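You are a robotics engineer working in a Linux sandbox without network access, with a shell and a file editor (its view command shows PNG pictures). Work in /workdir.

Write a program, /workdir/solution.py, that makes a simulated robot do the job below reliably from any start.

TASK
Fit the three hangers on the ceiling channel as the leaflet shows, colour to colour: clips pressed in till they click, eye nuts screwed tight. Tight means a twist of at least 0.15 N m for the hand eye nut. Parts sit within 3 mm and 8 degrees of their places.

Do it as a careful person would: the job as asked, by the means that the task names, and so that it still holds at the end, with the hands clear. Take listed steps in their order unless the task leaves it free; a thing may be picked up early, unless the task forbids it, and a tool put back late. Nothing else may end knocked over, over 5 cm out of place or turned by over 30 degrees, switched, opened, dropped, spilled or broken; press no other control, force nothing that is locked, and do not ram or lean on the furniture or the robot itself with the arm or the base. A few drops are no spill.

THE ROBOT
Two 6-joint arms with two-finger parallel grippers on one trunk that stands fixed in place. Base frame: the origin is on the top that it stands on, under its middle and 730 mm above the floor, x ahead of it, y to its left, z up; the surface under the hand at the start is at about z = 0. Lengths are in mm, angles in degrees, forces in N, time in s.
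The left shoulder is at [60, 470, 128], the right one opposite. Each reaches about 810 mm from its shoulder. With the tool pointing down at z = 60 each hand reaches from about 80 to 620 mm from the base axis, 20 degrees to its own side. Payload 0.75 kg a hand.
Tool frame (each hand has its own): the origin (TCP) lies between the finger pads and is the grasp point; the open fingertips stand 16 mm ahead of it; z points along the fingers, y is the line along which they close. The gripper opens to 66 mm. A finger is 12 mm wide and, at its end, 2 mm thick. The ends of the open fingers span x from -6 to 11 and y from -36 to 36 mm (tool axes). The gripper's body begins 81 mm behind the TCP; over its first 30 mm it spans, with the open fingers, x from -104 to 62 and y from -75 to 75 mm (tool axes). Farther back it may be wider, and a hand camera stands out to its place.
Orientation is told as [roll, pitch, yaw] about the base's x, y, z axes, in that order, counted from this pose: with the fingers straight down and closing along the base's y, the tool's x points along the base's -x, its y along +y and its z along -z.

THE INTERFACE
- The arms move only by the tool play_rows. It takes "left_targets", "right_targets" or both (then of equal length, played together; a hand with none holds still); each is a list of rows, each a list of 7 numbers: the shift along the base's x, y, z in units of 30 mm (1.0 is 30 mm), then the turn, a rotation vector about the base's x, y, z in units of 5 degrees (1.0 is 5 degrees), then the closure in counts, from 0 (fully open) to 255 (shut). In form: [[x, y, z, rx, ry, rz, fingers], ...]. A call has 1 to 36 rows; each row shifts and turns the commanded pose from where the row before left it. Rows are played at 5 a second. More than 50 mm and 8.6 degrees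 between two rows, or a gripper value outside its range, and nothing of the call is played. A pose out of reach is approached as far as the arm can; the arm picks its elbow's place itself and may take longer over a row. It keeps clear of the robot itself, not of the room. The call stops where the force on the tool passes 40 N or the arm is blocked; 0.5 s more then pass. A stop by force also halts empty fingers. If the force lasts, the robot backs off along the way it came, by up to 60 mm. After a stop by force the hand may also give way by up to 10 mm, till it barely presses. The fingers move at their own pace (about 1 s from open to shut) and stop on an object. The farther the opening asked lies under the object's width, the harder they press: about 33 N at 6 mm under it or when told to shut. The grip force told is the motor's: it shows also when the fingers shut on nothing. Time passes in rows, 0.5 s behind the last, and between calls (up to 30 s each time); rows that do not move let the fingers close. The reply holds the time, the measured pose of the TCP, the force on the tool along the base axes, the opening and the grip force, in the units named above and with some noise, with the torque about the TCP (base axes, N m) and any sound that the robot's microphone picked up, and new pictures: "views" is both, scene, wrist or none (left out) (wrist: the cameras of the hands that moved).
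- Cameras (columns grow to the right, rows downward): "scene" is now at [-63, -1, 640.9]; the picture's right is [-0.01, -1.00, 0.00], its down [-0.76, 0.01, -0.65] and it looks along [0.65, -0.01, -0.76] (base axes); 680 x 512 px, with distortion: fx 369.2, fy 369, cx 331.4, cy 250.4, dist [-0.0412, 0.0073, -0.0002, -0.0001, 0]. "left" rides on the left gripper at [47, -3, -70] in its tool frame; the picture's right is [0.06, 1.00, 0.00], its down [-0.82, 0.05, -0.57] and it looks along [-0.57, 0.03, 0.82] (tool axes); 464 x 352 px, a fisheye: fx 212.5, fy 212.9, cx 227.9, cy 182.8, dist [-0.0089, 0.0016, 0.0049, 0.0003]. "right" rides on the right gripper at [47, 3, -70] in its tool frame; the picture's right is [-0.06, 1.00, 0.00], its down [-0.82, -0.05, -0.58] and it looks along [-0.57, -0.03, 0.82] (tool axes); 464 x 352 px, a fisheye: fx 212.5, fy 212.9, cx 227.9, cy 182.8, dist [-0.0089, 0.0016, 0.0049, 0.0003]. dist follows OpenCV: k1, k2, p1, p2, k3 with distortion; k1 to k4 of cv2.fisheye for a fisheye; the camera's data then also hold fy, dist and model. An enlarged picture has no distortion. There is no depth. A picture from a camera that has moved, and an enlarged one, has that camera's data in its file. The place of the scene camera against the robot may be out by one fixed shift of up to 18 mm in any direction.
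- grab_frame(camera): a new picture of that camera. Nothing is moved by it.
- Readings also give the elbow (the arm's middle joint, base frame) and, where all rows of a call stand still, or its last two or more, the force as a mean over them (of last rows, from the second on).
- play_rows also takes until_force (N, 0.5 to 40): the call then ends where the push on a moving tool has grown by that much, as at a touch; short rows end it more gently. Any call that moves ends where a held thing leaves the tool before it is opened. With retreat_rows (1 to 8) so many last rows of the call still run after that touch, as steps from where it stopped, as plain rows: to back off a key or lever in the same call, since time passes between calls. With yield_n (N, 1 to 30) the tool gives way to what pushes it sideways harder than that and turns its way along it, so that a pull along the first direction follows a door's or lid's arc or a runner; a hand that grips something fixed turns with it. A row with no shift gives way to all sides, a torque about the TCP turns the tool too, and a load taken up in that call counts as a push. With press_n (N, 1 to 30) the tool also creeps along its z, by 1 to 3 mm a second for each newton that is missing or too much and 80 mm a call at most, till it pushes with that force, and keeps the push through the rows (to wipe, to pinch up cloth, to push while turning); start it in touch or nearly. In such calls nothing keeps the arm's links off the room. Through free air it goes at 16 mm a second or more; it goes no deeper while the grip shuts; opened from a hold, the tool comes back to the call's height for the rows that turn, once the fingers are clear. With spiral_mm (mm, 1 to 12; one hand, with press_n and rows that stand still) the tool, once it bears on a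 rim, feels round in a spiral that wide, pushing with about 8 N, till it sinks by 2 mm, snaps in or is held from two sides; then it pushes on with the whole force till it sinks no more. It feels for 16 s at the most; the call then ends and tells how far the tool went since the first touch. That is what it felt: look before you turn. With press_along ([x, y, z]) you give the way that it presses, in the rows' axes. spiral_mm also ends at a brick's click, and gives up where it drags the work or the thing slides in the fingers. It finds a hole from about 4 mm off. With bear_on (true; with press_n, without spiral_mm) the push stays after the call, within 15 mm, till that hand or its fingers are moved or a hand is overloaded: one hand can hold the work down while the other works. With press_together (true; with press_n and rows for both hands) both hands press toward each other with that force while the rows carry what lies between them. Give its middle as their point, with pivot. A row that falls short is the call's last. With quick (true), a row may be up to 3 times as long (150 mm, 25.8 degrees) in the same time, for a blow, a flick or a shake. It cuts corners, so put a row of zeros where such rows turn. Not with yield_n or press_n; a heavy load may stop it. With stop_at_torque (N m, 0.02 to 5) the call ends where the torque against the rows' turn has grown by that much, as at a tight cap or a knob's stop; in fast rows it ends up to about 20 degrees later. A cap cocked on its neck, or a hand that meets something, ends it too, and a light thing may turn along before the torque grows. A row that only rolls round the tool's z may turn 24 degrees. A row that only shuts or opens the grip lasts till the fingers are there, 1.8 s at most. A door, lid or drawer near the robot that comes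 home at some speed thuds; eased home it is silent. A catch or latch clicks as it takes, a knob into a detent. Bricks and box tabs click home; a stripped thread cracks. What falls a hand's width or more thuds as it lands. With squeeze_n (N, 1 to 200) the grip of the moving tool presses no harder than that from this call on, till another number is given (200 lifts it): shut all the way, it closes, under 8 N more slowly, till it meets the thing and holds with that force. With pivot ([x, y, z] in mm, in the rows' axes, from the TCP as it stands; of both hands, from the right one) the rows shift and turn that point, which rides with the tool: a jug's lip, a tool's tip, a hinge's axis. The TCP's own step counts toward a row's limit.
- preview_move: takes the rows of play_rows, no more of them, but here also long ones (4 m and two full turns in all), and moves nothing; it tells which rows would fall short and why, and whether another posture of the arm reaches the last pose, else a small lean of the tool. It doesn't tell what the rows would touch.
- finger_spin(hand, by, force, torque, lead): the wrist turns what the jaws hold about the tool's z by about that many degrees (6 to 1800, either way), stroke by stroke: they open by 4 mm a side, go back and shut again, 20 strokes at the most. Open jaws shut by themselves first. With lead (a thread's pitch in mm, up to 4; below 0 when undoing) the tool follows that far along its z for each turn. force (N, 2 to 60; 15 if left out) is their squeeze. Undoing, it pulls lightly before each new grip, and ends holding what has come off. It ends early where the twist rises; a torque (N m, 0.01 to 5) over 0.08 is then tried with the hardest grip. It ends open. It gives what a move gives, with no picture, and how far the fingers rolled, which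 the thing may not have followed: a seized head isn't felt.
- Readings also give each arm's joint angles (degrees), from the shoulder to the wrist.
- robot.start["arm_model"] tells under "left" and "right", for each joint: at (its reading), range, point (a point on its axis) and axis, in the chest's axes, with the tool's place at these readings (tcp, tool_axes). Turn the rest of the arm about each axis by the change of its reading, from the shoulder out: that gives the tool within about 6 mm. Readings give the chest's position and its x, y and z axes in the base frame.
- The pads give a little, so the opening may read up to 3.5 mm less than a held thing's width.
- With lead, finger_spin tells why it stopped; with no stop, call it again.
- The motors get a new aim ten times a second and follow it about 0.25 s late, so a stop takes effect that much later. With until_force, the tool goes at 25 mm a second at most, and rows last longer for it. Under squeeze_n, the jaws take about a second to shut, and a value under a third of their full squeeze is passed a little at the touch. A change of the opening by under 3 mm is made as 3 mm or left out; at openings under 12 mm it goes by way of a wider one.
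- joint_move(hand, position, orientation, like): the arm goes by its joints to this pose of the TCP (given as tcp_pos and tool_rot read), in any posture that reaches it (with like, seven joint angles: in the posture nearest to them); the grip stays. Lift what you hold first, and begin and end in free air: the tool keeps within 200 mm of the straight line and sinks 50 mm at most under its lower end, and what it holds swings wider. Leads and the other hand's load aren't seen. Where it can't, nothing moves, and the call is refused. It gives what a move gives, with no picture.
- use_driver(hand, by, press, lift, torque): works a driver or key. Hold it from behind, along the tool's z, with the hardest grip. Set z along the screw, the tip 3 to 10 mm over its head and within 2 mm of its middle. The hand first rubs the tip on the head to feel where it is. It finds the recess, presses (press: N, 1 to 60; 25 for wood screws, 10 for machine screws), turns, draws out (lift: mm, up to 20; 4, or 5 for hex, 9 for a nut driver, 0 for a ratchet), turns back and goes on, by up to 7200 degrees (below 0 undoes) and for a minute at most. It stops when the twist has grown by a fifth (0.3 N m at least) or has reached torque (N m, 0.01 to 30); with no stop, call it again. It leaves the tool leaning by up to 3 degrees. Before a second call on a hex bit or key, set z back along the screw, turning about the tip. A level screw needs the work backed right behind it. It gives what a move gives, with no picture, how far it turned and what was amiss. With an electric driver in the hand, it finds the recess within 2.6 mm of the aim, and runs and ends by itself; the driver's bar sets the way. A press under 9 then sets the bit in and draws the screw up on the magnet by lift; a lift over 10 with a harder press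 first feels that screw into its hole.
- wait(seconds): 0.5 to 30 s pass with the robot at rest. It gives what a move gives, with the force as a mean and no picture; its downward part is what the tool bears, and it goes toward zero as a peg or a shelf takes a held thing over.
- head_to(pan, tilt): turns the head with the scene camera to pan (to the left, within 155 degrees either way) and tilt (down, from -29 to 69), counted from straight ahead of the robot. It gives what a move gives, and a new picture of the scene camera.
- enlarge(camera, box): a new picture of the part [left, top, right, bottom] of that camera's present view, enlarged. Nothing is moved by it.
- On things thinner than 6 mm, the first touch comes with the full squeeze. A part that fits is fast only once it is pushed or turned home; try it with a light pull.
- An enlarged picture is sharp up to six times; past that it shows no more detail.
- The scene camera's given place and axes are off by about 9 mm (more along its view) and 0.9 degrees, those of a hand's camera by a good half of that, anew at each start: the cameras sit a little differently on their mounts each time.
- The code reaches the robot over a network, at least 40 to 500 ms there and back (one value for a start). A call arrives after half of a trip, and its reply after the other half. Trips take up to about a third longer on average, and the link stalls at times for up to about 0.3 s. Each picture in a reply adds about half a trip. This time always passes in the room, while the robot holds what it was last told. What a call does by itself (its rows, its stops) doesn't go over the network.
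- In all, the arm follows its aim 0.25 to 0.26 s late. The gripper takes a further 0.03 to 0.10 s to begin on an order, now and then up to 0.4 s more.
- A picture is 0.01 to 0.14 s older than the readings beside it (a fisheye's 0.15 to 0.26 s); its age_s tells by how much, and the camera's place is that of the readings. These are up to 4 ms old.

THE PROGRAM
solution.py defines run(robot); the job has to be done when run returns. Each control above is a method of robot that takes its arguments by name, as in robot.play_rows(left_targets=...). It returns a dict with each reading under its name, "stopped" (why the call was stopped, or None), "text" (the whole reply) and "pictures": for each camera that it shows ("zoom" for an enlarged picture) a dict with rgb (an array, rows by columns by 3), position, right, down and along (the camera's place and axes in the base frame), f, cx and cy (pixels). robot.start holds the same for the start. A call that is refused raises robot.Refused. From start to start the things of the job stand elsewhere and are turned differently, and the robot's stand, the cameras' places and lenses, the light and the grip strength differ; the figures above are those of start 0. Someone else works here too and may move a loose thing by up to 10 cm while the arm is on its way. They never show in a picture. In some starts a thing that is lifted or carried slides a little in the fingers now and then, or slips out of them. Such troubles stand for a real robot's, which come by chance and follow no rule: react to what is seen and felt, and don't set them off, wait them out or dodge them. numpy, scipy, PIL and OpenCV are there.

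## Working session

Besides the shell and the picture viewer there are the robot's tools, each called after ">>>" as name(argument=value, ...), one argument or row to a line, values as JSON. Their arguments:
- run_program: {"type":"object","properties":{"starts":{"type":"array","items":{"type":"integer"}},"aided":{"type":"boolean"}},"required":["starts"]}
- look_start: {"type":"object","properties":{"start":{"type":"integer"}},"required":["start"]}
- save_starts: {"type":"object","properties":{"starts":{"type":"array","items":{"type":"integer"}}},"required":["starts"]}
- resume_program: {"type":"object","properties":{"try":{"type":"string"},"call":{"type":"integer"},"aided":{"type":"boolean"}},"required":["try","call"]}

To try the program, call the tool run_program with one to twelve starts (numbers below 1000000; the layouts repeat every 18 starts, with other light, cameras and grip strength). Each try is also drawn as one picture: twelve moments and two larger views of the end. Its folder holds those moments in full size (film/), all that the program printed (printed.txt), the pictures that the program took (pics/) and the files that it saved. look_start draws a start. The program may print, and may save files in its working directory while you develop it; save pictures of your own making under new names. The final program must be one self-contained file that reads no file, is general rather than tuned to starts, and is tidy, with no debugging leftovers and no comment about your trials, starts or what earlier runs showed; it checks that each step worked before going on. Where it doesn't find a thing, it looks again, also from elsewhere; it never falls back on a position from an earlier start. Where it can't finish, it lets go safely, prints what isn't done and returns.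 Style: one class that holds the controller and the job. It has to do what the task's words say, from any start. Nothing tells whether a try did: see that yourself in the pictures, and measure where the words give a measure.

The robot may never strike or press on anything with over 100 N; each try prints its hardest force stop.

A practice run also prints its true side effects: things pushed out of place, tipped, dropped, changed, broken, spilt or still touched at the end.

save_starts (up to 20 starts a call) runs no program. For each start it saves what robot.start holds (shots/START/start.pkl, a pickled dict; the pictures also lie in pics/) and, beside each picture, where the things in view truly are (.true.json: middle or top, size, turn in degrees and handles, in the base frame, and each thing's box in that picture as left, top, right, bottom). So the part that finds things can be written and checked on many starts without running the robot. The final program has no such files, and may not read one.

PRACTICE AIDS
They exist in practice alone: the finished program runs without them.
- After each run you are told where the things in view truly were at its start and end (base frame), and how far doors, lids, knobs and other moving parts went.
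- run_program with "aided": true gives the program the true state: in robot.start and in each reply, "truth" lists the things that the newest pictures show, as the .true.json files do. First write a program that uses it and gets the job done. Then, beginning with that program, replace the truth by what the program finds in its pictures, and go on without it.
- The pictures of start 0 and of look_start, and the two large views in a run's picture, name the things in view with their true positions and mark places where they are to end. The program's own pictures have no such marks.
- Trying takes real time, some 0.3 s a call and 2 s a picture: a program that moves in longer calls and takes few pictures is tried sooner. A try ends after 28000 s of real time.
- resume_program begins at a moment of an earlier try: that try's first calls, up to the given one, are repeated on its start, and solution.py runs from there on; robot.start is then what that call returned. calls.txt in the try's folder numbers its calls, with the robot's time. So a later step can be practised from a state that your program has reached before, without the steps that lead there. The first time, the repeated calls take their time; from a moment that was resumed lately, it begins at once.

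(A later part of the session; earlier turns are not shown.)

View /workdir/work/m0.png

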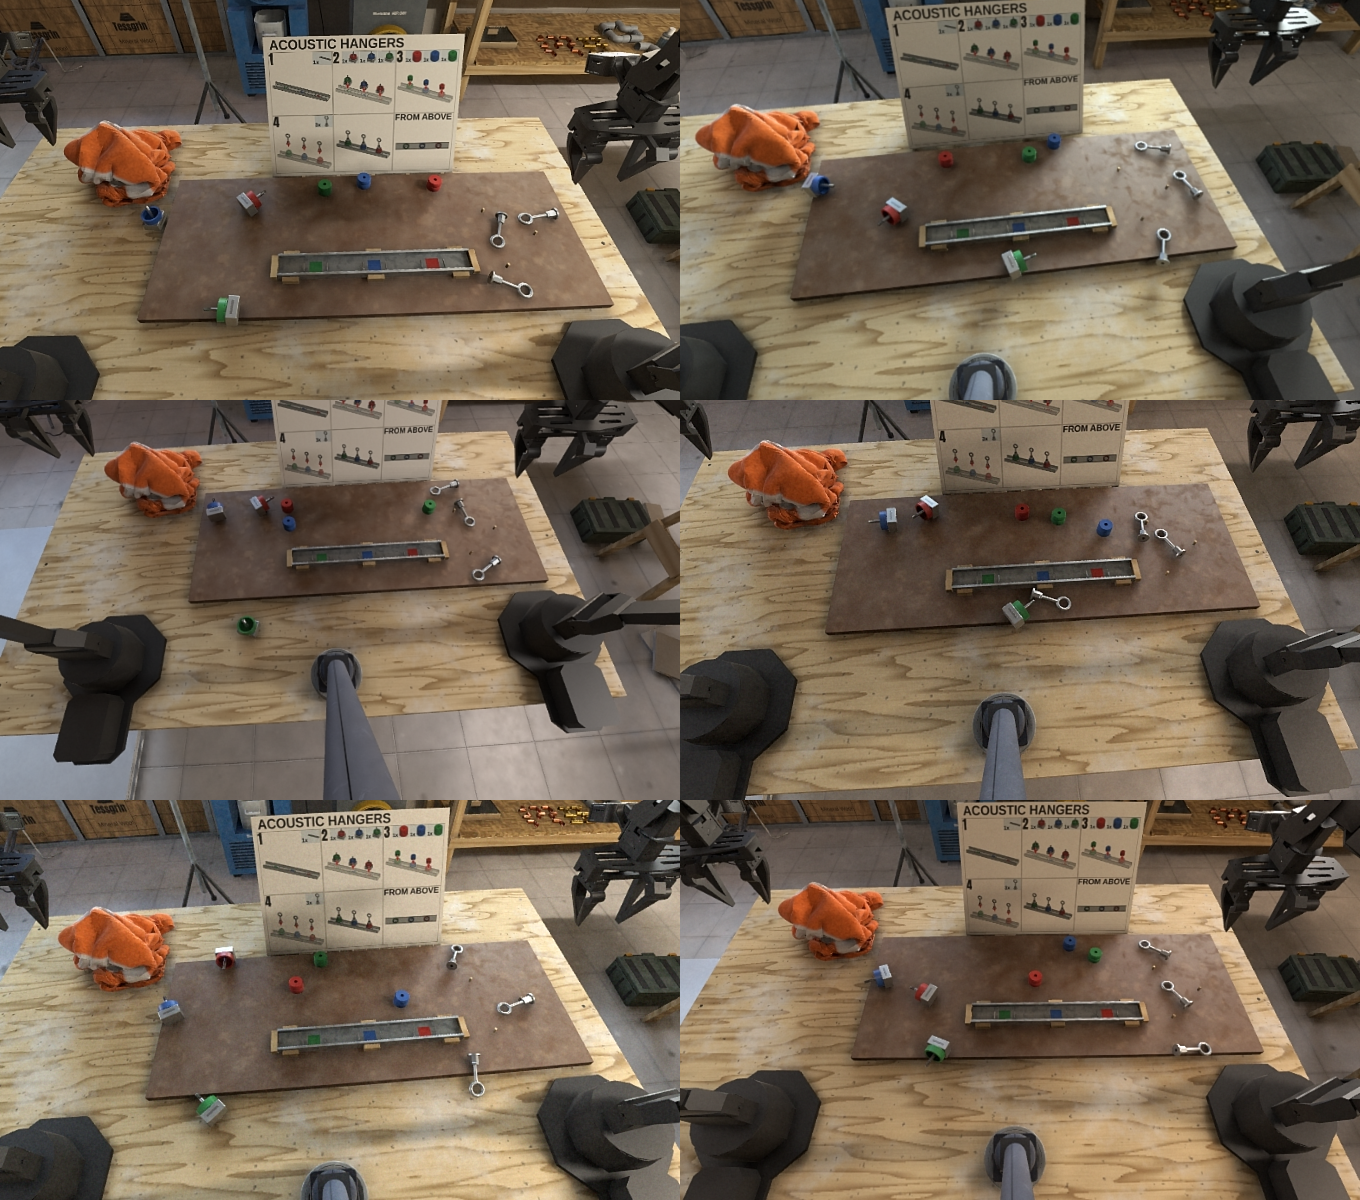

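View /workdir/work/m1.png

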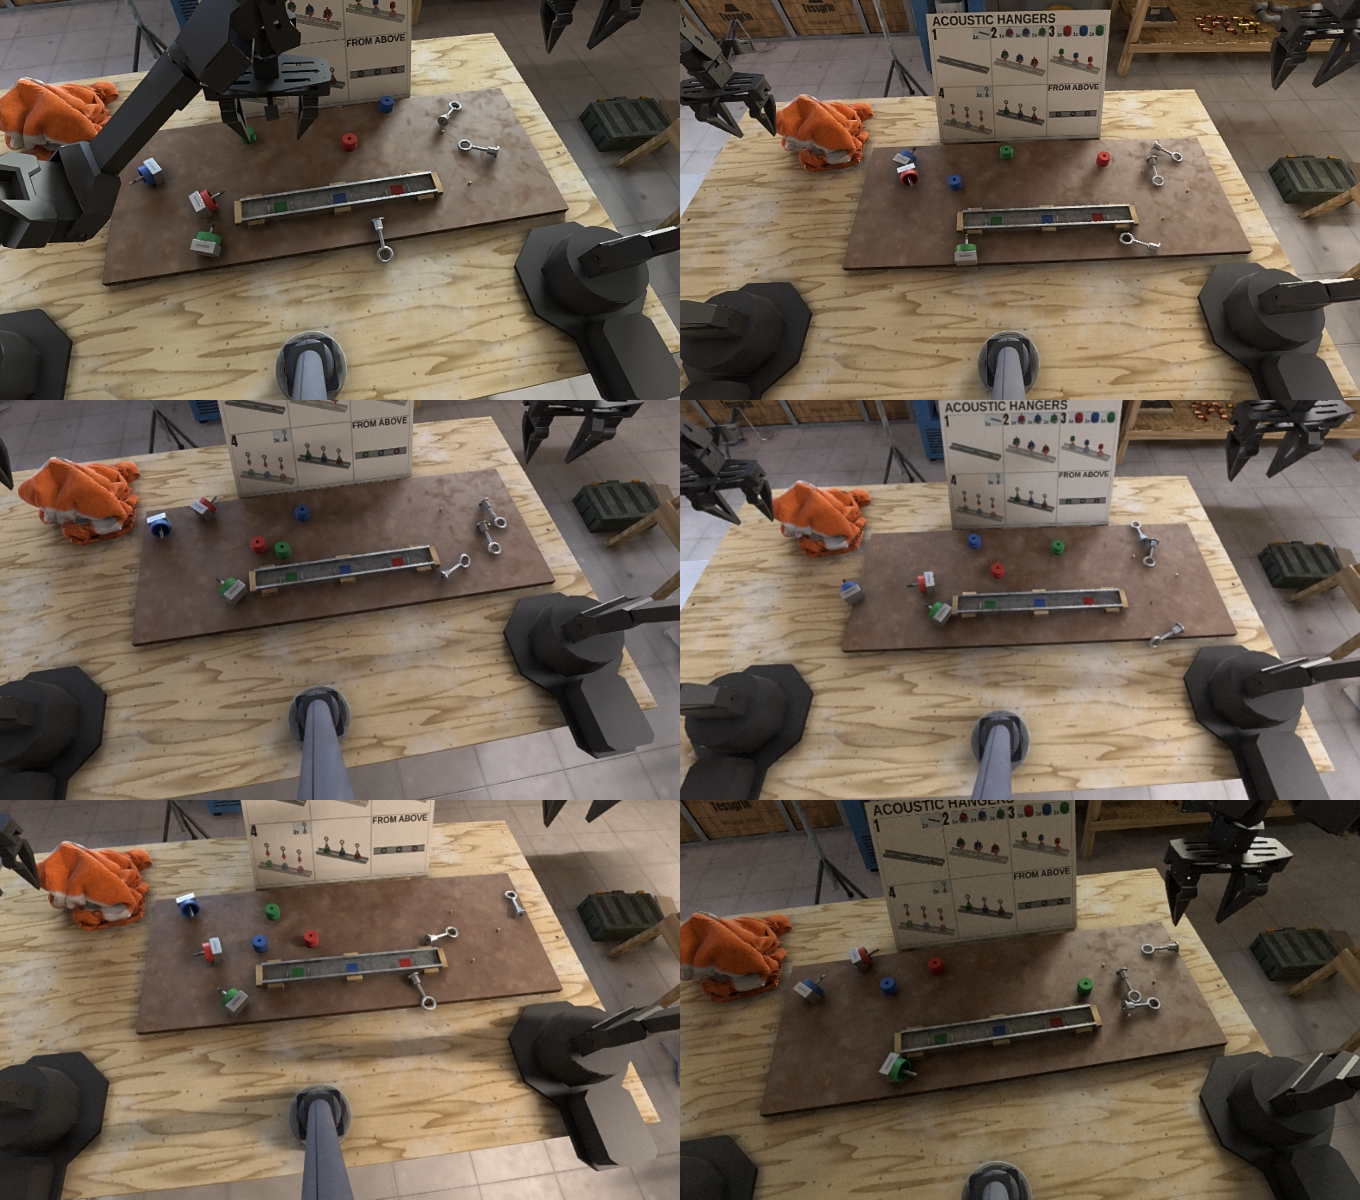

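View /workdir/work/m2.png

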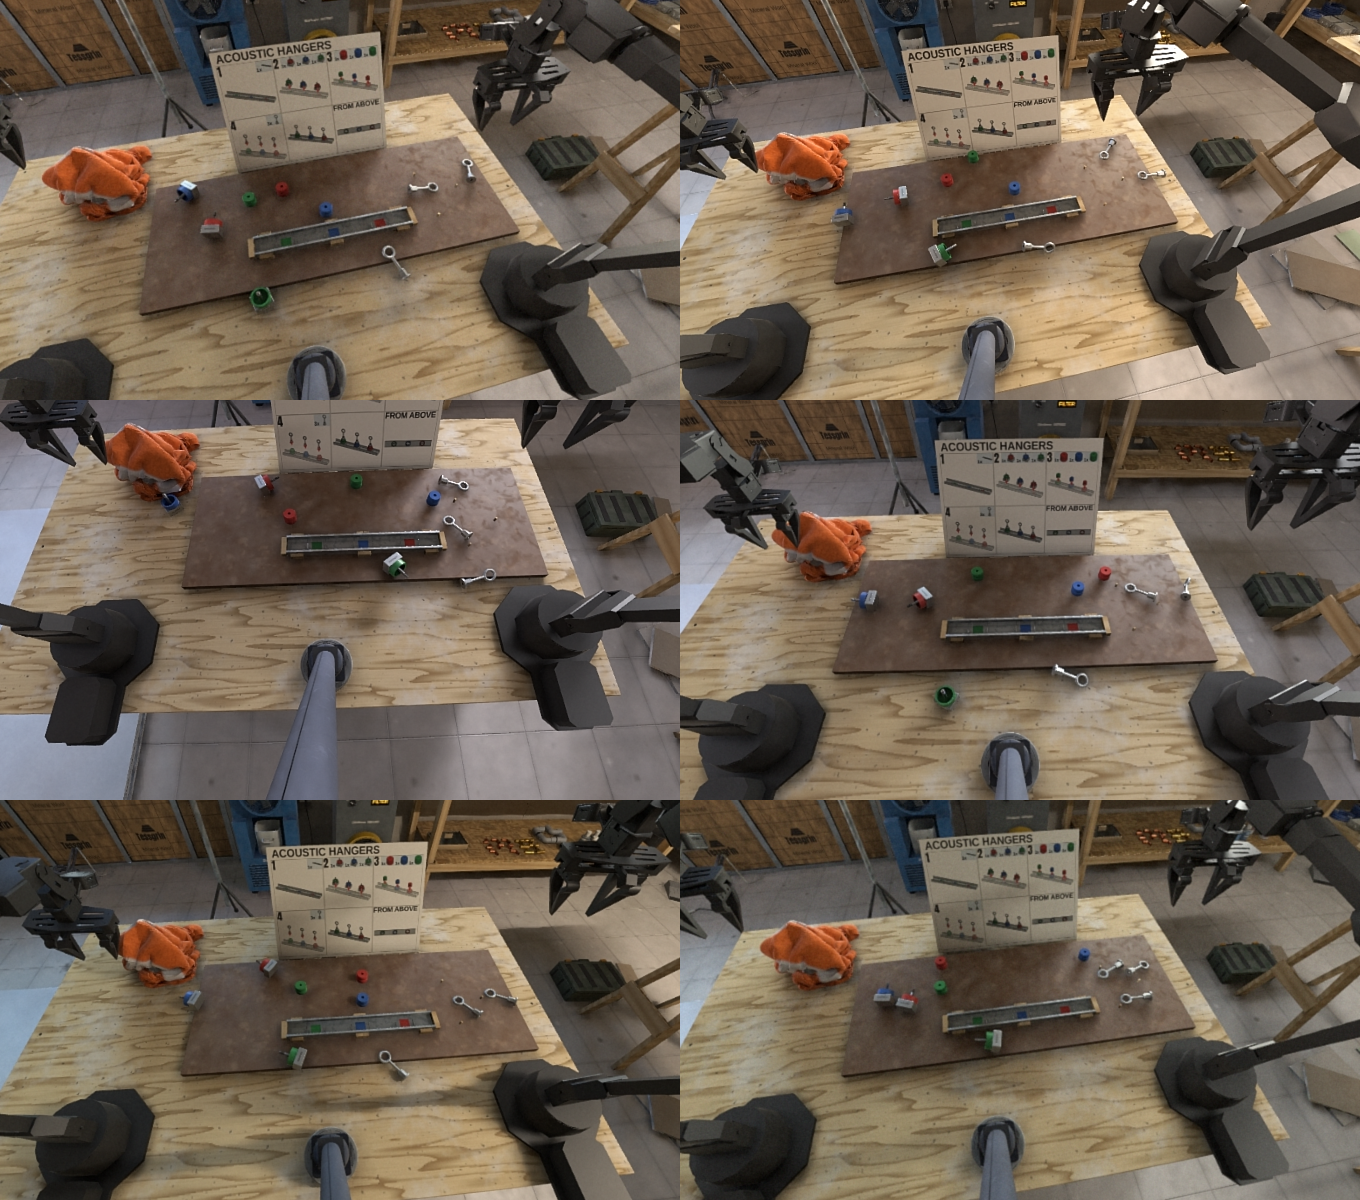

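```bash
cd /workdir; python3 -c "
import json,pickle
for i in range(18):
    d=pickle.load(open(f'shots/{i}/start.pkl','rb'))
    print('==',i,d['left_tcp_pos'],d['left_tool_rot'],d['right_tcp_pos'],d['right_tool_rot'],d['head pan, tilt'],d['pictures']['scene']['position'],d['pictures']['scene']['f'], d['arm_model']['left']['point'][1])
    T=json.load(open(f'shots/{i}/pics/000_scene.true.json'))['things']
    for t in sorted(T,key=lambda t:t['name']):
        if 'shirt' in t['name']: continue
        print('  ',t['name'][:12].ljust(12),[int(x) for x in t['centre']],[int(x) for x in t['size']] if i<3 else '',t['yaw'],t['tilt'],t['foot_top_z'])
"
```

```text
== 0 [395.1, 468.7, 254.0] [0.2, 1.2, -0.6] [280.8, -393.7, 261.2] [-0.3, 0.8, 0.0] [-0.6, 49.8] [-63.   -1.  640.9] 369.2 [60.0, 470.0, 0.0]
   ceiling chan [278, -93, 24] [360, 45, 18] -90.0 0 [15.0, 33.0]
   hand eye nut [226, -336, 22] [31, 24, 80] -23.0 97 [6.0, 39.0]
   hand eye nut [376, -440, 22] [31, 24, 80] -175.0 97 [6.0, 39.0]
   hand eye nut [343, -349, 22] [31, 24, 80] -113.0 97 [6.0, 39.0]
   hanger clip  [192, 176, 36] [40, 39, 58] 179.0 81 [12.0, 60.0]
   hanger clip  [402, 357, 29] [40, 39, 58] -5.0 0 [0.0, 58.0]
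   hanger clip  [431, 144, 36] [40, 39, 58] 39.0 81 [12.0, 60.0]
   hanger kit b [348, -93, 14] [840, 325, 27] -90.0 0 [0.0, 27.0]
   rubber dampe [464, -3, 28] [30, 29, 26] -147.0 0 [15.0, 41.0]
   rubber dampe [481, -89, 28] [30, 29, 26] 97.0 0 [15.0, 41.0]
   rubber dampe [469, -243, 28] [30, 29, 26] 107.0 0 [15.0, 41.0]
== 1 [395.9, 468.6, 278.4] [0.1, 1.1, 0.0] [362.0, -455.7, 284.4] [-0.2, 0.9, 0.1] [-7.5, 52.8] [-67.8 -12.2 635.9] 366.7 [60.0, 470.0, 0.0]
   hand eye nut [204, -363, 20] [31, 24, 80] 66.0 93 [6.0, 34.0]
   hand eye nut [451, -430, 22] [31, 24, 80] 158.0 97 [6.0, 39.0]
   hand eye nut [341, -469, 22] [31, 24, 80] 102.0 97 [6.0, 39.0]
   hanger clip  [199, -86, 36] [40, 39, 58] 15.0 81 [12.0, 60.0]
   hanger clip  [418, 302, 36] [40, 39, 58] -17.0 81 [12.0, 60.0]
   hanger clip  [325, 156, 36] [40, 39, 58] -132.0 81 [12.0, 60.0]
   rubber dampe [457, -141, 28] [30, 29, 26] 102.0 0 [15.0, 41.0]
   rubber dampe [491, -205, 28] [30, 29, 26] -17.0 0 [15.0, 41.0]
   rubber dampe [465, 44, 28] [30, 29, 26] -98.0 0 [15.0, 41.0]
== 2 [396.0, 468.7, 268.6] [0.1, 1.1, -0.4] [272.8, -364.7, 275.3] [-0.3, 0.8, 0.1] [-3.3, 64.2] [-85.   -4.3 619.2] 302.3 [60.0, 470.0, 0.0]
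   ceiling chan [278, -93, 24] [360, 45, 18] -90.0 0 [15.0, 33.0]
   hand eye nut [220, -364, 22] [31, 24, 80] -147.0 97 [6.0, 39.0]
   hand eye nut [383, -358, 22] [31, 24, 80] -75.0 97 [6.0, 39.0]
   hand eye nut [474, -321, 22] [31, 24, 80] -165.0 97 [6.0, 39.0]
   hanger clip  [115, 184, 29] [40, 39, 58] 73.0 0 [0.0, 58.0]
   hanger clip  [437, 284, 36] [40, 39, 58] 103.0 81 [12.0, 60.0]
   hanger clip  [444, 157, 36] [40, 39, 58] 28.0 81 [12.0, 60.0]
   hanger kit b [348, -93, 14] [840, 325, 27] -90.0 0 [0.0, 27.0]
   rubber dampe [407, -266, 28] [30, 29, 26] 152.0 0 [15.0, 41.0]
   rubber dampe [377, 94, 28] [30, 29, 26] -40.0 0 [15.0, 41.0]
   rubber dampe [435, 99, 28] [30, 29, 26] -80.0 0 [15.0, 41.0]
== 3 [395.8, 469.1, 268.9] [0.1, 1.2, -0.5] [304.1, -419.9, 276.0] [-0.2, 1.0, 0.1] [-4.0, 62.5] [-82.2  -5.5 621.5] 357.3 [60.0, 470.0, 0.0]
   ceiling chan [278, -93, 24]  -90.0 0 [15.0, 33.0]
   hand eye nut [223, -103, 22]  -20.0 97 [6.0, 39.0]
   hand eye nut [390, -320, 22]  79.0 97 [5.0, 40.0]
   hand eye nut [342, -366, 22]  112.0 97 [6.0, 39.0]
   hanger clip  [199, -44, 36]  32.0 81 [12.0, 60.0]
   hanger clip  [427, 236, 36]  -172.0 81 [12.0, 60.0]
   hanger clip  [447, 151, 36]  -135.0 81 [12.0, 60.0]
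   hanger kit b [348, -93, 14]  -90.0 0 [0.0, 27.0]
   rubber dampe [419, -141, 28]  61.0 0 [15.0, 41.0]
   rubber dampe [382, -235, 28]  75.0 0 [15.0, 41.0]
   rubber dampe [436, -63, 28]  -15.0 0 [15.0, 41.0]
== 4 [396.1, 469.4, 265.2] [0.1, 1.1, -0.2] [318.7, -441.9, 272.3] [-0.2, 1.0, 0.0] [-4.3, 53.2] [-67.9  -6.9 635.2] 366.0 [60.0, 470.0, 0.0]
   ceiling chan [278, -93, 24]  -90.0 0 [15.0, 33.0]
   hand eye nut [179, -276, 16]  -93.0 111 [-11.0, 42.0]
   hand eye nut [322, -403, 22]  -166.0 97 [6.0, 39.0]
   hand eye nut [469, -318, 22]  61.0 97 [6.0, 39.0]
   hanger clip  [162, 211, 21]  134.0 81 [-3.0, 45.0]
   hanger clip  [368, 310, 36]  115.0 81 [12.0, 60.0]
   hanger clip  [486, 205, 36]  -87.0 81 [12.0, 60.0]
   hanger kit b [348, -93, 14]  -90.0 0 [0.0, 27.0]
   rubber dampe [478, -9, 28]  -70.0 0 [15.0, 41.0]
   rubber dampe [354, -169, 28]  -40.0 0 [15.0, 41.0]
   rubber dampe [409, 48, 28]  105.0 0 [15.0, 41.0]
== 5 [395.9, 471.5, 252.1] [0.0, 1.0, 0.0] [309.1, -380.7, 258.9] [-0.3, 0.9, 0.1] [-0.5, 56.1] [-71.8  -0.8 630.8] 324.9 [60.0, 470.0, 0.0]
   ceiling chan [278, -93, 24]  -90.0 0 [15.0, 33.0]
   hand eye nut [191, -363, 22]  4.0 97 [6.0, 39.0]
   hand eye nut [325, -363, 22]  116.0 97 [6.0, 39.0]
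   hand eye nut [455, -347, 22]  138.0 97 [6.0, 39.0]
   hanger clip  [183, 153, 36]  -113.0 81 [12.0, 60.0]
   hanger clip  [365, 303, 36]  -154.0 81 [12.0, 60.0]
   hanger clip  [328, 197, 36]  155.0 81 [12.0, 60.0]
   hanger kit b [348, -93, 14]  -90.0 0 [0.0, 27.0]
   rubber dampe [431, -197, 28]  150.0 0 [15.0, 41.0]
   rubber dampe [468, -141, 28]  -35.0 0 [15.0, 41.0]
   rubber dampe [365, -52, 28]  -4.0 0 [15.0, 41.0]
== 6 [287.4, -2.1, 222.4] [1.1, 0.7, -0.5] [351.4, -457.6, 265.6] [-0.1, 1.0, 0.1] [-9.2, 58.7] [-77.  -13.5 626.7] 375.7 [60.0, 470.0, 0.0]
   ceiling chan [278, -93, 24]  -90.0 0 [15.0, 33.0]
   hand eye nut [183, -150, 17]  -93.0 111 [-12.0, 46.0]
   hand eye nut [345, -388, 22]  149.0 97 [6.0, 39.0]
   hand eye nut [449, -368, 22]  44.0 97 [6.0, 39.0]
   hanger clip  [231, 142, 36]  70.0 81 [12.0, 60.0]
   hanger clip  [379, 263, 36]  -147.0 81 [12.0, 60.0]
   hanger clip  [306, 140, 36]  23.0 81 [12.0, 60.0]
   hanger kit b [348, -93, 14]  -90.0 0 [0.0, 27.0]
   hanger leafl [620, -93, 133]  -90.0 0 [0.0, 265.0]
   rubber dampe [452, 66, 28]  53.0 0 [15.0, 41.0]
   rubber dampe [487, -234, 28]  147.0 0 [15.0, 41.0]
   rubber dampe [398, -134, 28]  130.0 0 [15.0, 41.0]
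== 7 [394.2, 471.4, 201.8] [0.0, 1.1, -0.1] [337.9, -467.8, 326.7] [0.1, 1.0, -0.4] [-2.0, 55.2] [-70.5  -3.2 632.2] 330.7 [60.0, 470.0, 0.0]
   hand eye nut [213, -274, 22]  153.0 97 [6.0, 39.0]
   hand eye nut [453, -413, 22]  -35.0 97 [6.0, 39.0]
   hand eye nut [393, -363, 22]  -90.0 97 [6.0, 39.0]
   hanger clip  [209, 76, 36]  91.0 81 [12.0, 60.0]
   hanger clip  [456, 224, 36]  60.0 81 [12.0, 60.0]
   hanger clip  [389, 213, 36]  -69.0 81 [12.0, 60.0]
   rubber dampe [464, -11, 28]  -178.0 0 [15.0, 41.0]
   rubber dampe [378, 109, 28]  -174.0 0 [15.0, 41.0]
   rubber dampe [434, -244, 28]  -102.0 0 [15.0, 41.0]
== 8 [395.6, 468.8, 244.7] [0.1, 1.2, -0.3] [299.8, -421.4, 252.0] [-0.3, 0.9, 0.1] [-9.5, 61.8] [-81.9 -13.  622.4] 358.0 [60.0, 470.0, 0.0]
   ceiling chan [278, -93, 24]  -90.0 0 [15.0, 33.0]
   hand eye nut [244, -315, 26]  26.0 92 [6.0, 46.0]
   hand eye nut [302, -411, 22]  -82.0 97 [6.0, 39.0]
   hand eye nut [364, -445, 22]  -71.0 97 [6.0, 39.0]
   hanger clip  [266, 140, 36]  134.0 81 [12.0, 60.0]
   hanger clip  [433, 280, 36]  -75.0 81 [12.0, 60.0]
   hanger clip  [484, 179, 36]  43.0 81 [12.0, 60.0]
   hanger kit b [348, -93, 14]  -90.0 0 [0.0, 27.0]
   rubber dampe [340, 27, 28]  -174.0 0 [15.0, 41.0]
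   rubber dampe [432, -25, 28]  -77.0 0 [15.0, 41.0]
   rubber dampe [361, 76, 28]  44.0 0 [15.0, 41.0]
== 9 [394.4, 471.4, 202.1] [-0.1, 1.1, 0.0] [340.6, -421.7, 314.6] [-0.2, 1.1, 0.1] [-3.0, 57.2] [-73.7  -4.6 629. ] 317.9 [60.0, 470.0, 0.0]
   ceiling chan [278, -93, 24]  -90.0 0 [15.0, 33.0]
   hand eye nut [185, -349, 18]  -136.0 103 [-9.0, 46.0]
   hand eye nut [404, -379, 22]  -114.0 97 [6.0, 39.0]
   hand eye nut [481, -369, 22]  93.0 98 [5.0, 39.0]
   hanger clip  [259, 133, 36]  147.0 82 [12.0, 59.0]
   hanger clip  [325, 333, 35]  126.0 83 [12.0, 58.0]
   hanger clip  [329, 172, 36]  -167.0 81 [12.0, 60.0]
   rubber dampe [428, -150, 28]  -100.0 0 [15.0, 41.0]
   rubber dampe [457, 55, 28]  -122.0 0 [15.0, 41.0]
   rubber dampe [364, -2, 28]  23.0 0 [15.0, 41.0]
== 10 [394.3, 471.5, 201.6] [-0.1, 1.2, 0.0] [319.5, -389.5, 320.8] [-0.4, 0.8, -0.4] [-6.7, 62.3] [-82.2  -9.1 621.7] 344.2 [60.0, 470.0, 0.0]
   ceiling chan [278, -93, 24]  -90.0 0 [15.0, 33.0]
   hand eye nut [206, -221, 21]  -72.0 99 [3.0, 40.0]
   hand eye nut [336, -297, 22]  18.0 97 [6.0, 39.0]
   hand eye nut [410, -489, 22]  86.0 97 [6.0, 39.0]
   hanger clip  [229, 147, 36]  137.0 81 [12.0, 60.0]
   hanger clip  [454, 238, 36]  -70.0 81 [12.0, 60.0]
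   hanger clip  [336, 196, 36]  -166.0 81 [12.0, 60.0]
   hanger kit b [348, -93, 14]  -90.0 0 [0.0, 27.0]
   rubber dampe [432, 61, 28]  -62.0 0 [15.0, 41.0]
   rubber dampe [350, 89, 28]  -130.0 0 [15.0, 41.0]
   rubber dampe [351, -16, 28]  45.0 0 [15.0, 41.0]
== 11 [395.7, 468.9, 261.8] [0.2, 1.1, -0.5] [285.2, -339.5, 267.7] [-0.5, 0.8, 0.1] [-9.7, 55.1] [-71.7 -15.1 632.2] 369.0 [60.0, 470.0, 0.0]
   ceiling chan [278, -43, 24]  -90.0 0 [15.0, 33.0]
   hand eye nut [288, -328, 22]  1.0 97 [6.0, 39.0]
   hand eye nut [423, -418, 22]  172.0 97 [6.0, 39.0]
   hand eye nut [334, -318, 22]  -83.0 97 [6.0, 39.0]
   hanger clip  [219, 133, 36]  -30.0 81 [12.0, 60.0]
   hanger clip  [430, 310, 36]  47.0 81 [12.0, 60.0]
   hanger clip  [495, 210, 36]  20.0 81 [12.0, 60.0]
   hanger kit b [348, -43, 14]  -90.0 0 [0.0, 27.0]
   rubber dampe [344, -226, 28]  42.0 0 [15.0, 41.0]
   rubber dampe [410, 163, 28]  -53.0 0 [15.0, 41.0]
   rubber dampe [447, 66, 28]  -19.0 0 [15.0, 41.0]
== 12 [396.1, 469.0, 269.9] [0.1, 1.1, -0.5] [294.3, -405.0, 277.9] [-0.4, 0.8, 0.1] [-13.2, 52.7] [-69.4 -21.2 636.1] 314.5 [60.0, 470.0, 0.0]
   ceiling chan [278, -93, 24]  -90.0 0 [15.0, 33.0]
   hand eye nut [180, -205, 17]  108.0 82 [-1.0, 35.0]
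   hand eye nut [349, -340, 22]  -2.0 97 [6.0, 39.0]
   hand eye nut [380, -479, 22]  69.0 97 [6.0, 39.0]
   hanger clip  [162, 82, 29]  108.0 0 [0.0, 58.0]
   hanger clip  [455, 245, 36]  -130.0 81 [12.0, 60.0]
   hanger clip  [353, 172, 36]  79.0 81 [12.0, 60.0]
   hanger kit b [348, -93, 14]  -90.0 0 [0.0, 27.0]
   rubber dampe [408, 88, 28]  -166.0 0 [15.0, 41.0]
   rubber dampe [337, -87, 28]  -17.0 0 [15.0, 41.0]
   rubber dampe [421, 6, 28]  -33.0 0 [15.0, 41.0]
== 13 [394.3, 471.3, 202.1] [0.0, 1.1, -0.1] [291.8, -300.5, 312.4] [-0.7, 0.9, 0.1] [-11.1, 54.7] [-71.4 -17.3 632.9] 282.1 [60.0, 470.0, 0.0]
   ceiling chan [278, -93, 24]  -90.0 0 [15.0, 33.0]
   hand eye nut [184, -147, 18]  -28.0 103 [-10.0, 46.0]
   hand eye nut [338, -509, 18]  177.0 90 [6.0, 30.0]
   hand eye nut [448, -422, 22]  -135.0 97 [6.0, 39.0]
   hanger clip  [207, 70, 36]  20.0 81 [12.0, 60.0]
   hanger clip  [358, 320, 36]  90.0 81 [12.0, 60.0]
   hanger clip  [382, 190, 36]  -173.0 81 [12.0, 60.0]
   hanger kit b [348, -93, 14]  -90.0 0 [0.0, 27.0]
   hanger leafl [620, -93, 133]  -90.0 0 [0.0, 265.0]
   rubber dampe [491, -23, 28]  21.0 0 [15.0, 41.0]
   rubber dampe [357, -120, 28]  62.0 0 [15.0, 41.0]
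   rubber dampe [419, 56, 28]  65.0 0 [15.0, 41.0]
== 14 [394.7, 468.8, 201.8] [0.1, 1.1, -0.4] [277.6, -348.2, 312.7] [-0.4, 0.8, 0.1] [-2.2, 67.4] [-90.5  -2.7 615.2] 294.0 [60.0, 470.0, 0.0]
   ceiling chan [278, -93, 24]  -90.0 0 [15.0, 33.0]
   hand eye nut [181, -349, 16]  17.0 83 [-6.0, 38.0]
   hand eye nut [450, -343, 22]  -15.0 97 [6.0, 39.0]
   hand eye nut [317, -320, 22]  125.0 97 [6.0, 39.0]
   hanger clip  [202, -164, 36]  -55.0 81 [12.0, 60.0]
   hanger clip  [419, 392, 29]  -52.0 0 [0.0, 58.0]
   hanger clip  [463, 136, 36]  26.0 81 [12.0, 60.0]
   hanger kit b [348, -93, 14]  -90.0 0 [0.0, 27.0]
   rubber dampe [461, -87, 28]  39.0 0 [15.0, 41.0]
   rubber dampe [399, -277, 28]  -163.0 0 [15.0, 41.0]
   rubber dampe [358, 81, 28]  164.0 0 [15.0, 41.0]
== 15 [394.7, 471.0, 202.2] [0.0, 1.1, -0.1] [264.2, -402.4, 344.4] [-0.3, 0.8, -0.1] [-2.1, 52.2] [-66.3  -3.5 636.9] 304.4 [60.0, 470.0, 0.0]
   hand eye nut [164, -133, 12]  -22.0 103 [-12.0, 37.0]
   hand eye nut [374, -337, 22]  145.0 97 [6.0, 39.0]
   hand eye nut [384, -464, 20]  -46.0 101 [-4.0, 43.0]
   hanger clip  [125, 125, 29]  63.0 0 [0.0, 58.0]
   hanger clip  [357, 344, 36]  -180.0 81 [12.0, 60.0]
   hanger clip  [351, 211, 36]  -139.0 81 [12.0, 60.0]
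   rubber dampe [439, 73, 28]  -146.0 0 [15.0, 41.0]
   rubber dampe [383, -179, 28]  103.0 0 [15.0, 41.0]
   rubber dampe [431, -258, 28]  169.0 0 [15.0, 41.0]
== 16 [394.5, 468.3, 202.5] [0.0, 1.1, -0.1] [316.3, -450.7, 334.8] [-0.2, 0.9, 0.0] [-3.6, 54.0] [-69.   -5.8 633.9] 292.4 [60.0, 470.0, 0.0]
   hand eye nut [175, -153, 17]  129.0 83 [-1.0, 34.0]
   hand eye nut [313, -372, 22]  126.0 97 [6.0, 39.0]
   hand eye nut [335, -472, 22]  146.0 97 [6.0, 39.0]
   hanger clip  [204, 74, 36]  159.0 81 [12.0, 60.0]
   hanger clip  [379, 338, 33]  161.0 87 [12.0, 54.0]
   hanger clip  [477, 149, 36]  146.0 81 [12.0, 60.0]
   rubber dampe [398, 51, 28]  -163.0 0 [15.0, 41.0]
   rubber dampe [348, -106, 28]  -30.0 0 [15.0, 41.0]
   rubber dampe [424, -115, 28]  -178.0 0 [15.0, 41.0]
== 17 [396.3, 470.7, 279.5] [0.0, 1.1, -0.1] [343.7, -435.2, 286.3] [-0.1, 0.9, -0.1] [-9.3, 54.6] [-70.9 -14.7 633.1] 292.8 [60.0, 470.0, 0.0]
   ceiling chan [278, -93, 24]  -90.0 0 [15.0, 33.0]
   hand eye nut [285, -390, 22]  176.0 97 [6.0, 39.0]
   hand eye nut [380, -438, 22]  23.0 97 [6.0, 39.0]
   hand eye nut [383, -356, 22]  -157.0 97 [6.0, 39.0]
   hanger clip  [215, -3, 36]  170.0 81 [12.0, 60.0]
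   hanger clip  [382, 240, 36]  82.0 81 [12.0, 60.0]
   hanger clip  [355, 178, 36]  69.0 81 [12.0, 60.0]
   hanger kit b [348, -93, 14]  -90.0 0 [0.0, 27.0]
   rubber dampe [384, 103, 28]  48.0 0 [15.0, 41.0]
   rubber dampe [443, -299, 28]  -51.0 0 [15.0, 41.0]
   rubber dampe [469, 101, 28]  71.0 0 [15.0, 41.0]
```

>>> look_start(
  start=3,
)

```text
t: 0.0
left_tcp_pos: [395.8, 469.1, 268.9]
left_tool_rot: [0.1, 1.2, -0.5]
left_force: [0.7, -0.6, -0.8]
left_moment: [0.01, 0.0, -0.02]
left_grip_width: 65.9
left_grasp_force: 0.1
left_joint angles: [0.2, -3.2, 0.0, 86.0, -0.1, 98.5, -0.3]
left_elbow: [103.2, 469.9, 430.9]
right_tcp_pos: [304.1, -419.9, 276.0]
right_tool_rot: [-0.2, 1.0, 0.1]
right_force: [0.6, -0.4, -0.2]
right_moment: [-0.03, -0.01, -0.03]
right_grip_width: 65.9
right_grasp_force: 0.0
right_joint angles: [11.6, -19.5, 0.0, 100.9, 0.0, 99.7, 11.5]
right_elbow: [17.0, -479.1, 430.8]
chest position: [0.2, -0.1, 128.0]
chest axes: [[1.0, 0.0, 0.0], [0.0, 1.0, 0.0], [0.0, 0.0, 1.0]]
head pan, tilt: [-4.0, 62.5]
pictures: runs/002_start3/pics/000_scene.png, runs/002_start3/pics/000_right.png, runs/002_start3/pics/000_left.png
```

```bash
cd /workdir; cat > solution.py <<'EOF'
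import numpy as np, pickle
def run(robot):
    r = robot.enlarge(camera="scene", box=[262, 92, 468, 240])
    print(r["text"]); print({k:(v if k!='rgb' else v.shape) for k,v in r["pictures"]["zoom"].items()})
    for b in ([268,105,338,175],[330,105,400,175],[394,105,464,175],[268,170,338,240],[330,170,400,240],[394,170,464,240],
              [265,280,375,365],[370,280,480,365],[195,345,255,395],[225,238,281,288],[125,250,181,300],[480,255,565,320],[480,315,545,370],[310,225,380,265]):
        robot.enlarge(camera="scene", box=b)
    r = robot.enlarge(camera="right", box=[175, 20, 315, 160])
    print(r["text"]); print({k:(v if k!='rgb' else v.shape) for k,v in r["pictures"]["zoom"].items()})
    r = robot.enlarge(camera="left", box=[120, 60, 180, 120])
    r = robot.enlarge(camera="left", box=[20, 80, 80, 140])
    print(robot.start.get("truth"))
EOF
```

```text
(no output)
```

>>> run_program(
  starts=[0],
  aided=true,
)

```text
start 0: the program ran to its end; ended at 4 s after 18 calls; force stops 0; side effects: none; picture: runs/003_start0/film.png
truly, at the start (base frame, mm): rubber damper middle [464.0, -3.0, 28.0], turned -147.0 degrees; rubber damper middle [481.0, -89.0, 28.0], turned 97.0 degrees; rubber damper middle [469.0, -243.0, 28.0], turned 107.0 degrees; hanger clip middle [192.0, 176.0, 36.0], turned 179.0 degrees; hand eye nut middle [226.0, -336.0, 22.0], turned -23.0 degrees; hanger clip middle [402.0, 357.0, 29.0], turned -5.0 degrees; hand eye nut middle [376.0, -440.0, 22.0], turned -175.0 degrees; hanger clip middle [431.0, 144.0, 36.0], turned 39.0 degrees; hand eye nut middle [343.0, -349.0, 22.0], turned -113.0 degrees; orange work t-shirt middle [542.0, 449.0, 44.0], its own corners (two of the hem, then the upper outer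 ends) [[550.0, 355.0, 4.0], [523.0, 459.0, 2.0], [671.0, 368.0, 12.0], [483.0, 380.0, 1.0]], the middle of its top edge [574.0, 559.0, 4.0], 12% lying open; ceiling channel middle [278.0, -93.0, 24.0], turned -90.0 degrees; hanger kit board middle [348.0, -93.0, 14.0], turned -90.0 degrees
truly, at the end (base frame, mm): rubber damper middle [464.0, -3.0, 28.0], turned -147.0 degrees; rubber damper middle [481.0, -89.0, 28.0], turned 97.0 degrees; rubber damper middle [469.0, -243.0, 28.0], turned 107.0 degrees; hanger clip middle [192.0, 176.0, 36.0], turned 179.0 degrees; hand eye nut middle [226.0, -336.0, 22.0], turned -23.0 degrees; hanger clip middle [402.0, 357.0, 29.0], turned -5.0 degrees; hand eye nut middle [376.0, -440.0, 22.0], turned -175.0 degrees; hanger clip middle [431.0, 144.0, 36.0], turned 39.0 degrees; hand eye nut middle [343.0, -349.0, 22.0], turned -113.0 degrees; orange work t-shirt middle [542.0, 449.0, 44.0], its own corners (two of the hem, then the upper outer ends) [[550.0, 355.0, 4.0], [523.0, 459.0, 2.0], [671.0, 368.0, 12.0], [483.0, 380.0, 1.0]], the middle of its top edge [574.0, 559.0, 4.0], 12% lying open; ceiling channel middle [278.0, -93.0, 24.0], turned -90.0 degrees; hanger kit board middle [348.0, -93.0, 14.0], turned -90.0 degrees
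3.26 times; it has an f, cx and cy of its own
{'position': array([-63. ,  -1. , 640.9]), 'right': array([-0.0103, -0.9999,  0.    ]), 'down': array([-0.7637,  0.0079, -0.6456]), 'along': array([ 0.6455, -0.0066, -0.7637]), 'f': 1204.6, 'cx': 228.4, 'cy': 535.3, 'age_s': 0.019, 'rgb': (513, 680, 3)}
2.33 times; it has an f, cx and cy of its own
{'position': array([ 234.6, -389.5,  331.8]), 'right': array([ 0.0608,  0.9982, -0.0041]), 'down': array([ 0.8225, -0.0478,  0.5667]), 'along': array([ 0.5655, -0.0378, -0.8239]), 'f': 494.6, 'cx': 173.2, 'cy': 517.1, 'age_s': 0.26, 'rgb': (464, 464, 3)}
[{'name': 'rubber damper', 'centre': [464.0, -3.0, 28.0], 'size': [30.0, 29.0, 26.0], 'yaw': -147.0, 'tilt': 0, 'foot_top_z': [15.0, 41.0]}, {'name': 'rubber damper', 'centre': [481.0, -89.0, 28.0], 'size': [30.0, 29.0, 26.0], 'yaw': 97.0, 'tilt': 0, 'foot_top_z': [15.0, 41.0]}, {'name': 'rubber damper', 'centre': [469.0, -243.0, 28.0], 'size': [30.0, 29.0, 26.0], 'yaw': 107.0, 'tilt': 0, 'foot_top_z': [15.0, 41.0]}, {'name': 'hanger clip', 'centre': [192.0, 176.0, 36.0], 'size': [40.0, 39.0, 58.0], 'yaw': 179.0, 'tilt': 81, 'foot_top_z': [12.0, 60.0]}, {'name': 'hand eye nut', 'centre': [226.0, -336.0, 22.0], 'size': [31.0, 24.0, 80.0], 'yaw': -23.0, 'tilt': 97, 'foot_top_z': [6.0, 39.0]}, {'name': 'hanger clip', 'centre': [402.0, 357.0, 29.0], 'size': [40.0, 39.0, 58.0], 'yaw': -5.0, 'tilt': 0, 'foot_top_z': [0.0, 58.0]}, {'name': 'hand eye nut', 'centre': [376.0, -440.0, 22.0], 'size': [31.0, 24.0, 80.0], 'yaw': -175.0, 'tilt': 97, 'foot_top_z': [6.0, 39.0]}, {'name': 'hanger clip', 'centre': [431.0, 144.0, 36.0], 'size': [40.0, 39.0, 58.0], 'yaw': 39.0, 'tilt': 81, 'foot_top_z': [12.0, 60.0]}, {'name': 'hand eye nut', 'centre': [343.0, -349.0, 22.0], 'size': [31.0, 24.0, 80.0],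 'yaw': -113.0, 'tilt': 97, 'foot_top_z': [6.0, 39.0]}, {'name': 'orange work t-shirt', 'centre': [542.0, 449.0, 44.0], 'corners': [[643.0, 534.0, 2.0], [467.0, 512.0, 61.0], [471.0, 359.0, 3.0], [690.0, 384.0, 7.0]], 'top_z': 144.0, 'own_corners': [[550.0, 355.0, 4.0], [523.0, 459.0, 2.0], [671.0, 368.0, 12.0], [483.0, 380.0, 1.0]], 'lies_open': 0.12, 'neck': [574.0, 559.0, 4.0]}, {'name': 'ceiling channel', 'centre': [278.0, -93.0, 24.0], 'size': [360.0, 45.0, 18.0], 'yaw': -90.0, 'tilt': 0, 'foot_top_z': [15.0, 33.0]}, {'name': 'hanger kit board', 'centre': [348.0, -93.0, 14.0], 'size': [840.0, 325.0, 27.0], 'yaw': -90.0, 'tilt': 0, 'foot_top_z': [0.0, 27.0]}]
```

```bash
cd /workdir; ls runs/003_start0 runs/003_start0/pics runs/003_start0/film; cat runs/003_start0/calls.txt | head; head -c 1500 runs/003_start0/printed.txt
```

```text
runs/003_start0:
calls.txt
film
film.png
pics
printed.txt
solution.py

runs/003_start0/film:
00_0s.png
01_0s.png
02_0s.png
03_0s.png
04_0s.png
05_0s.png
06_4s.png
07_4s.png
08_4s.png
09_4s.png
10_4s.png
11_4s.png

runs/003_start0/pics:
000_left.json
000_left.png
000_right.json
000_right.png
000_scene.json
000_scene.png
001_zoom.json
001_zoom.png
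002_zoom.json
002_zoom.png
003_zoom.json
003_zoom.png
004_zoom.json
004_zoom.png
005_zoom.json
005_zoom.png
006_zoom.json
006_zoom.png
007_zoom.json
007_zoom.png
008_zoom.json
008_zoom.png
009_zoom.json
009_zoom.png
010_zoom.json
010_zoom.png
011_zoom.json
011_zoom.png
012_zoom.json
012_zoom.png
013_zoom.json
013_zoom.png
014_zoom.json
014_zoom.png
015_zoom.json
015_zoom.png
016_zoom.json
016_zoom.png
017_zoom.json
017_zoom.png
018_zoom.json
018_zoom.png
1 0.1 s enlarge
2 0.3 s enlarge
3 0.6 s enlarge
4 0.8 s enlarge
5 1.1 s enlarge
6 1.3 s enlarge
7 1.5 s enlarge
8 1.8 s enlarge
9 2.0 s enlarge
10 2.2 s enlarge
3.26 times; it has an f, cx and cy of its own
{'position': array([-63. ,  -1. , 640.9]), 'right': array([-0.0103, -0.9999,  0.    ]), 'down': array([-0.7637,  0.0079, -0.6456]), 'along': array([ 0.6455, -0.0066, -0.7637]), 'f': 1204.6, 'cx': 228.4, 'cy': 535.3, 'age_s': 0.019, 'rgb': (513, 680, 3)}
2.33 times; it has an f, cx and cy of its own
{'position': array([ 234.6, -389.5,  331.8]), 'right': array([ 0.0608,  0.9982, -0.0041]), 'down': array([ 0.8225, -0.0478,  0.5667]), 'along': array([ 0.5655, -0.0378, -0.8239]), 'f': 494.6, 'cx': 173.2, 'cy': 517.1, 'age_s': 0.26, 'rgb': (464, 464, 3)}
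[{'name': 'rubber damper', 'centre': [464.0, -3.0, 28.0], 'size': [30.0, 29.0, 26.0], 'yaw': -147.0, 'tilt': 0, 'foot_top_z': [15.0, 41.0]}, {'name': 'rubber damper', 'centre': [481.0, -89.0, 28.0], 'size': [30.0, 29.0, 26.0], 'yaw': 97.0, 'tilt': 0, 'foot_top_z': [15.0, 41.0]}, {'name': 'rubber damper', 'centre': [469.0, -243.0, 28.0], 'size': [30.0, 29.0, 26.0], 'yaw': 107.0, 'tilt': 0, 'foot_top_z': [15.0, 41.0]}, {'name': 'hanger clip', 'centre': [192.0, 176.0, 36.0], 'size': [40.0, 39.0, 58.0], 'yaw': 179.0, 'tilt': 81, 'foot_top_z': [12.0, 60.0]}, {'name': 'hand eye nut', 'centre': [226.0, -336.0, 22.0], 'size': [31.0, 24.0, 80.0], 'yaw': -23.0, 'tilt': 97, 'foot_top_z': [6.0, 39.0]}, {'name': 'hanger clip', 'centre': [402.0, 357.0, 29.0], 'size': [40.0, 39.0, 58.0], 'yaw': -5.0, 'tilt': 0, 'foot_top_z': [0.0, 58.0]}, {'name': 'hand eye nut', 'centre': [376.0, -440.0, 22.0], 'size
```

View /workdir/runs/003_start0/film.png

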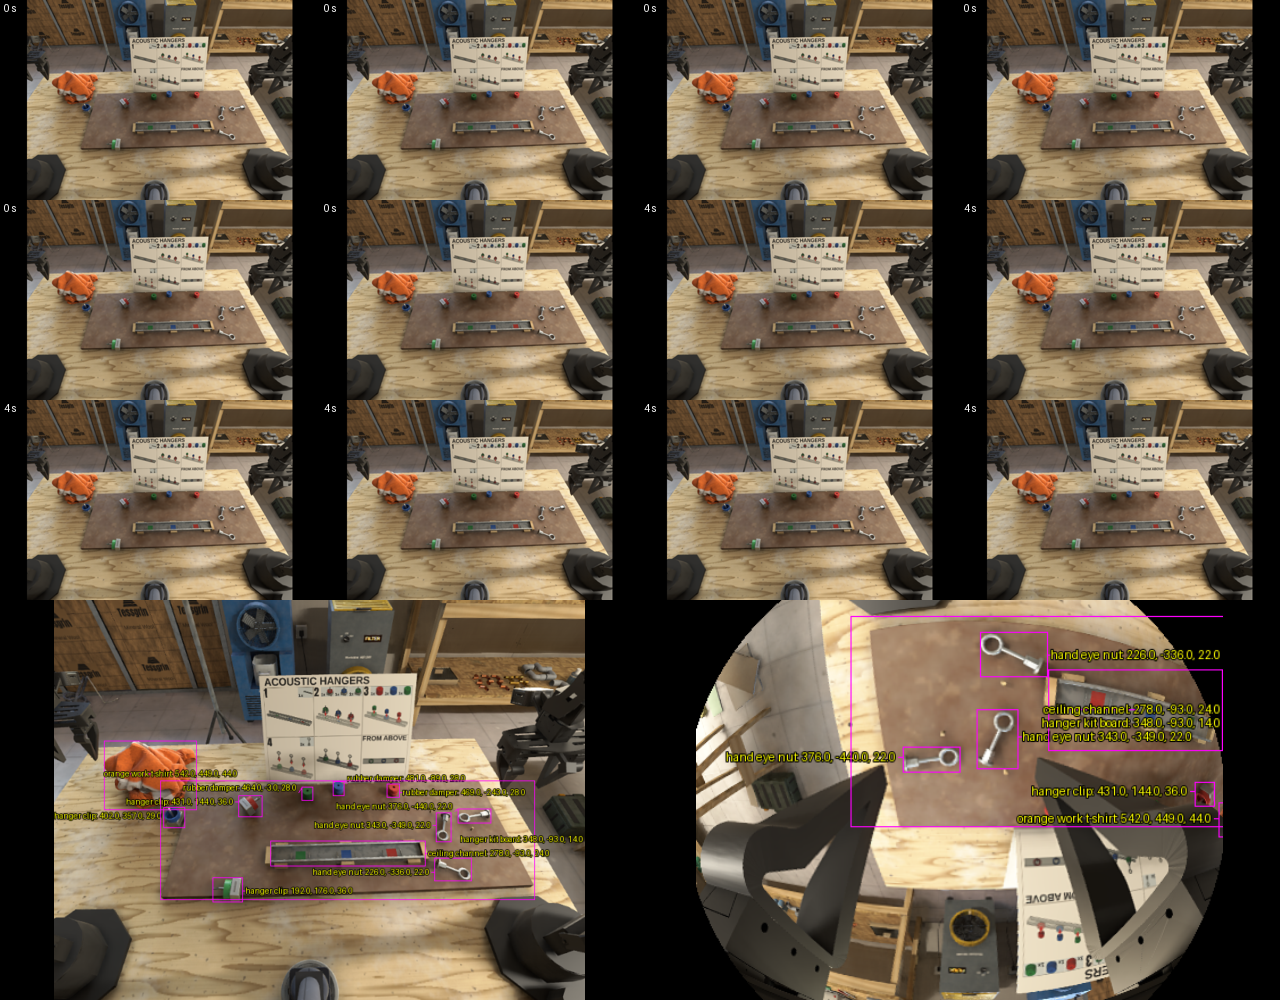

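```bash
cd /workdir; cat > work/mont.py <<'EOF'
import sys, cv2, numpy as np
def mont(files, out, cols=3, w=520, label=True):
    ims=[]
    for f in files:
        im=cv2.imread(f) if isinstance(f,str) else f
        s=w/im.shape[1]
        im=cv2.resize(im,None,fx=s,fy=s,interpolation=cv2.INTER_AREA if s<1 else cv2.INTER_CUBIC)
        im=im[:, :w]
        if label and isinstance(f,str): cv2.putText(im,f.split('/')[-1][:-4],(3,14),0,0.5,(0,255,255),1)
        ims.append(im)
    rows=[]
    for i in range(0,len(ims),cols):
        r=ims[i:i+cols]; h=max(x.shape[0] for x in r)
        row=np.zeros((h,w*cols,3),np.uint8)
        for j,x in enumerate(r): row[:x.shape[0],j*w:j*w+x.shape[1]]=x
        rows.append(row)
    cv2.imwrite(out,np.vstack(rows))
if __name__=='__main__':
    mont(sys.argv[4:],sys.argv[1],int(sys.argv[2]),int(sys.argv[3]))
EOF
P=runs/003_start0/pics; python3 work/mont.py work/a.png 3 520 $P/00[2-7]_zoom.png; python3 work/mont.py work/b.png 3 520 $P/00[89]_zoom.png $P/01[0-8]_zoom.png
```

```text
(no output)
```

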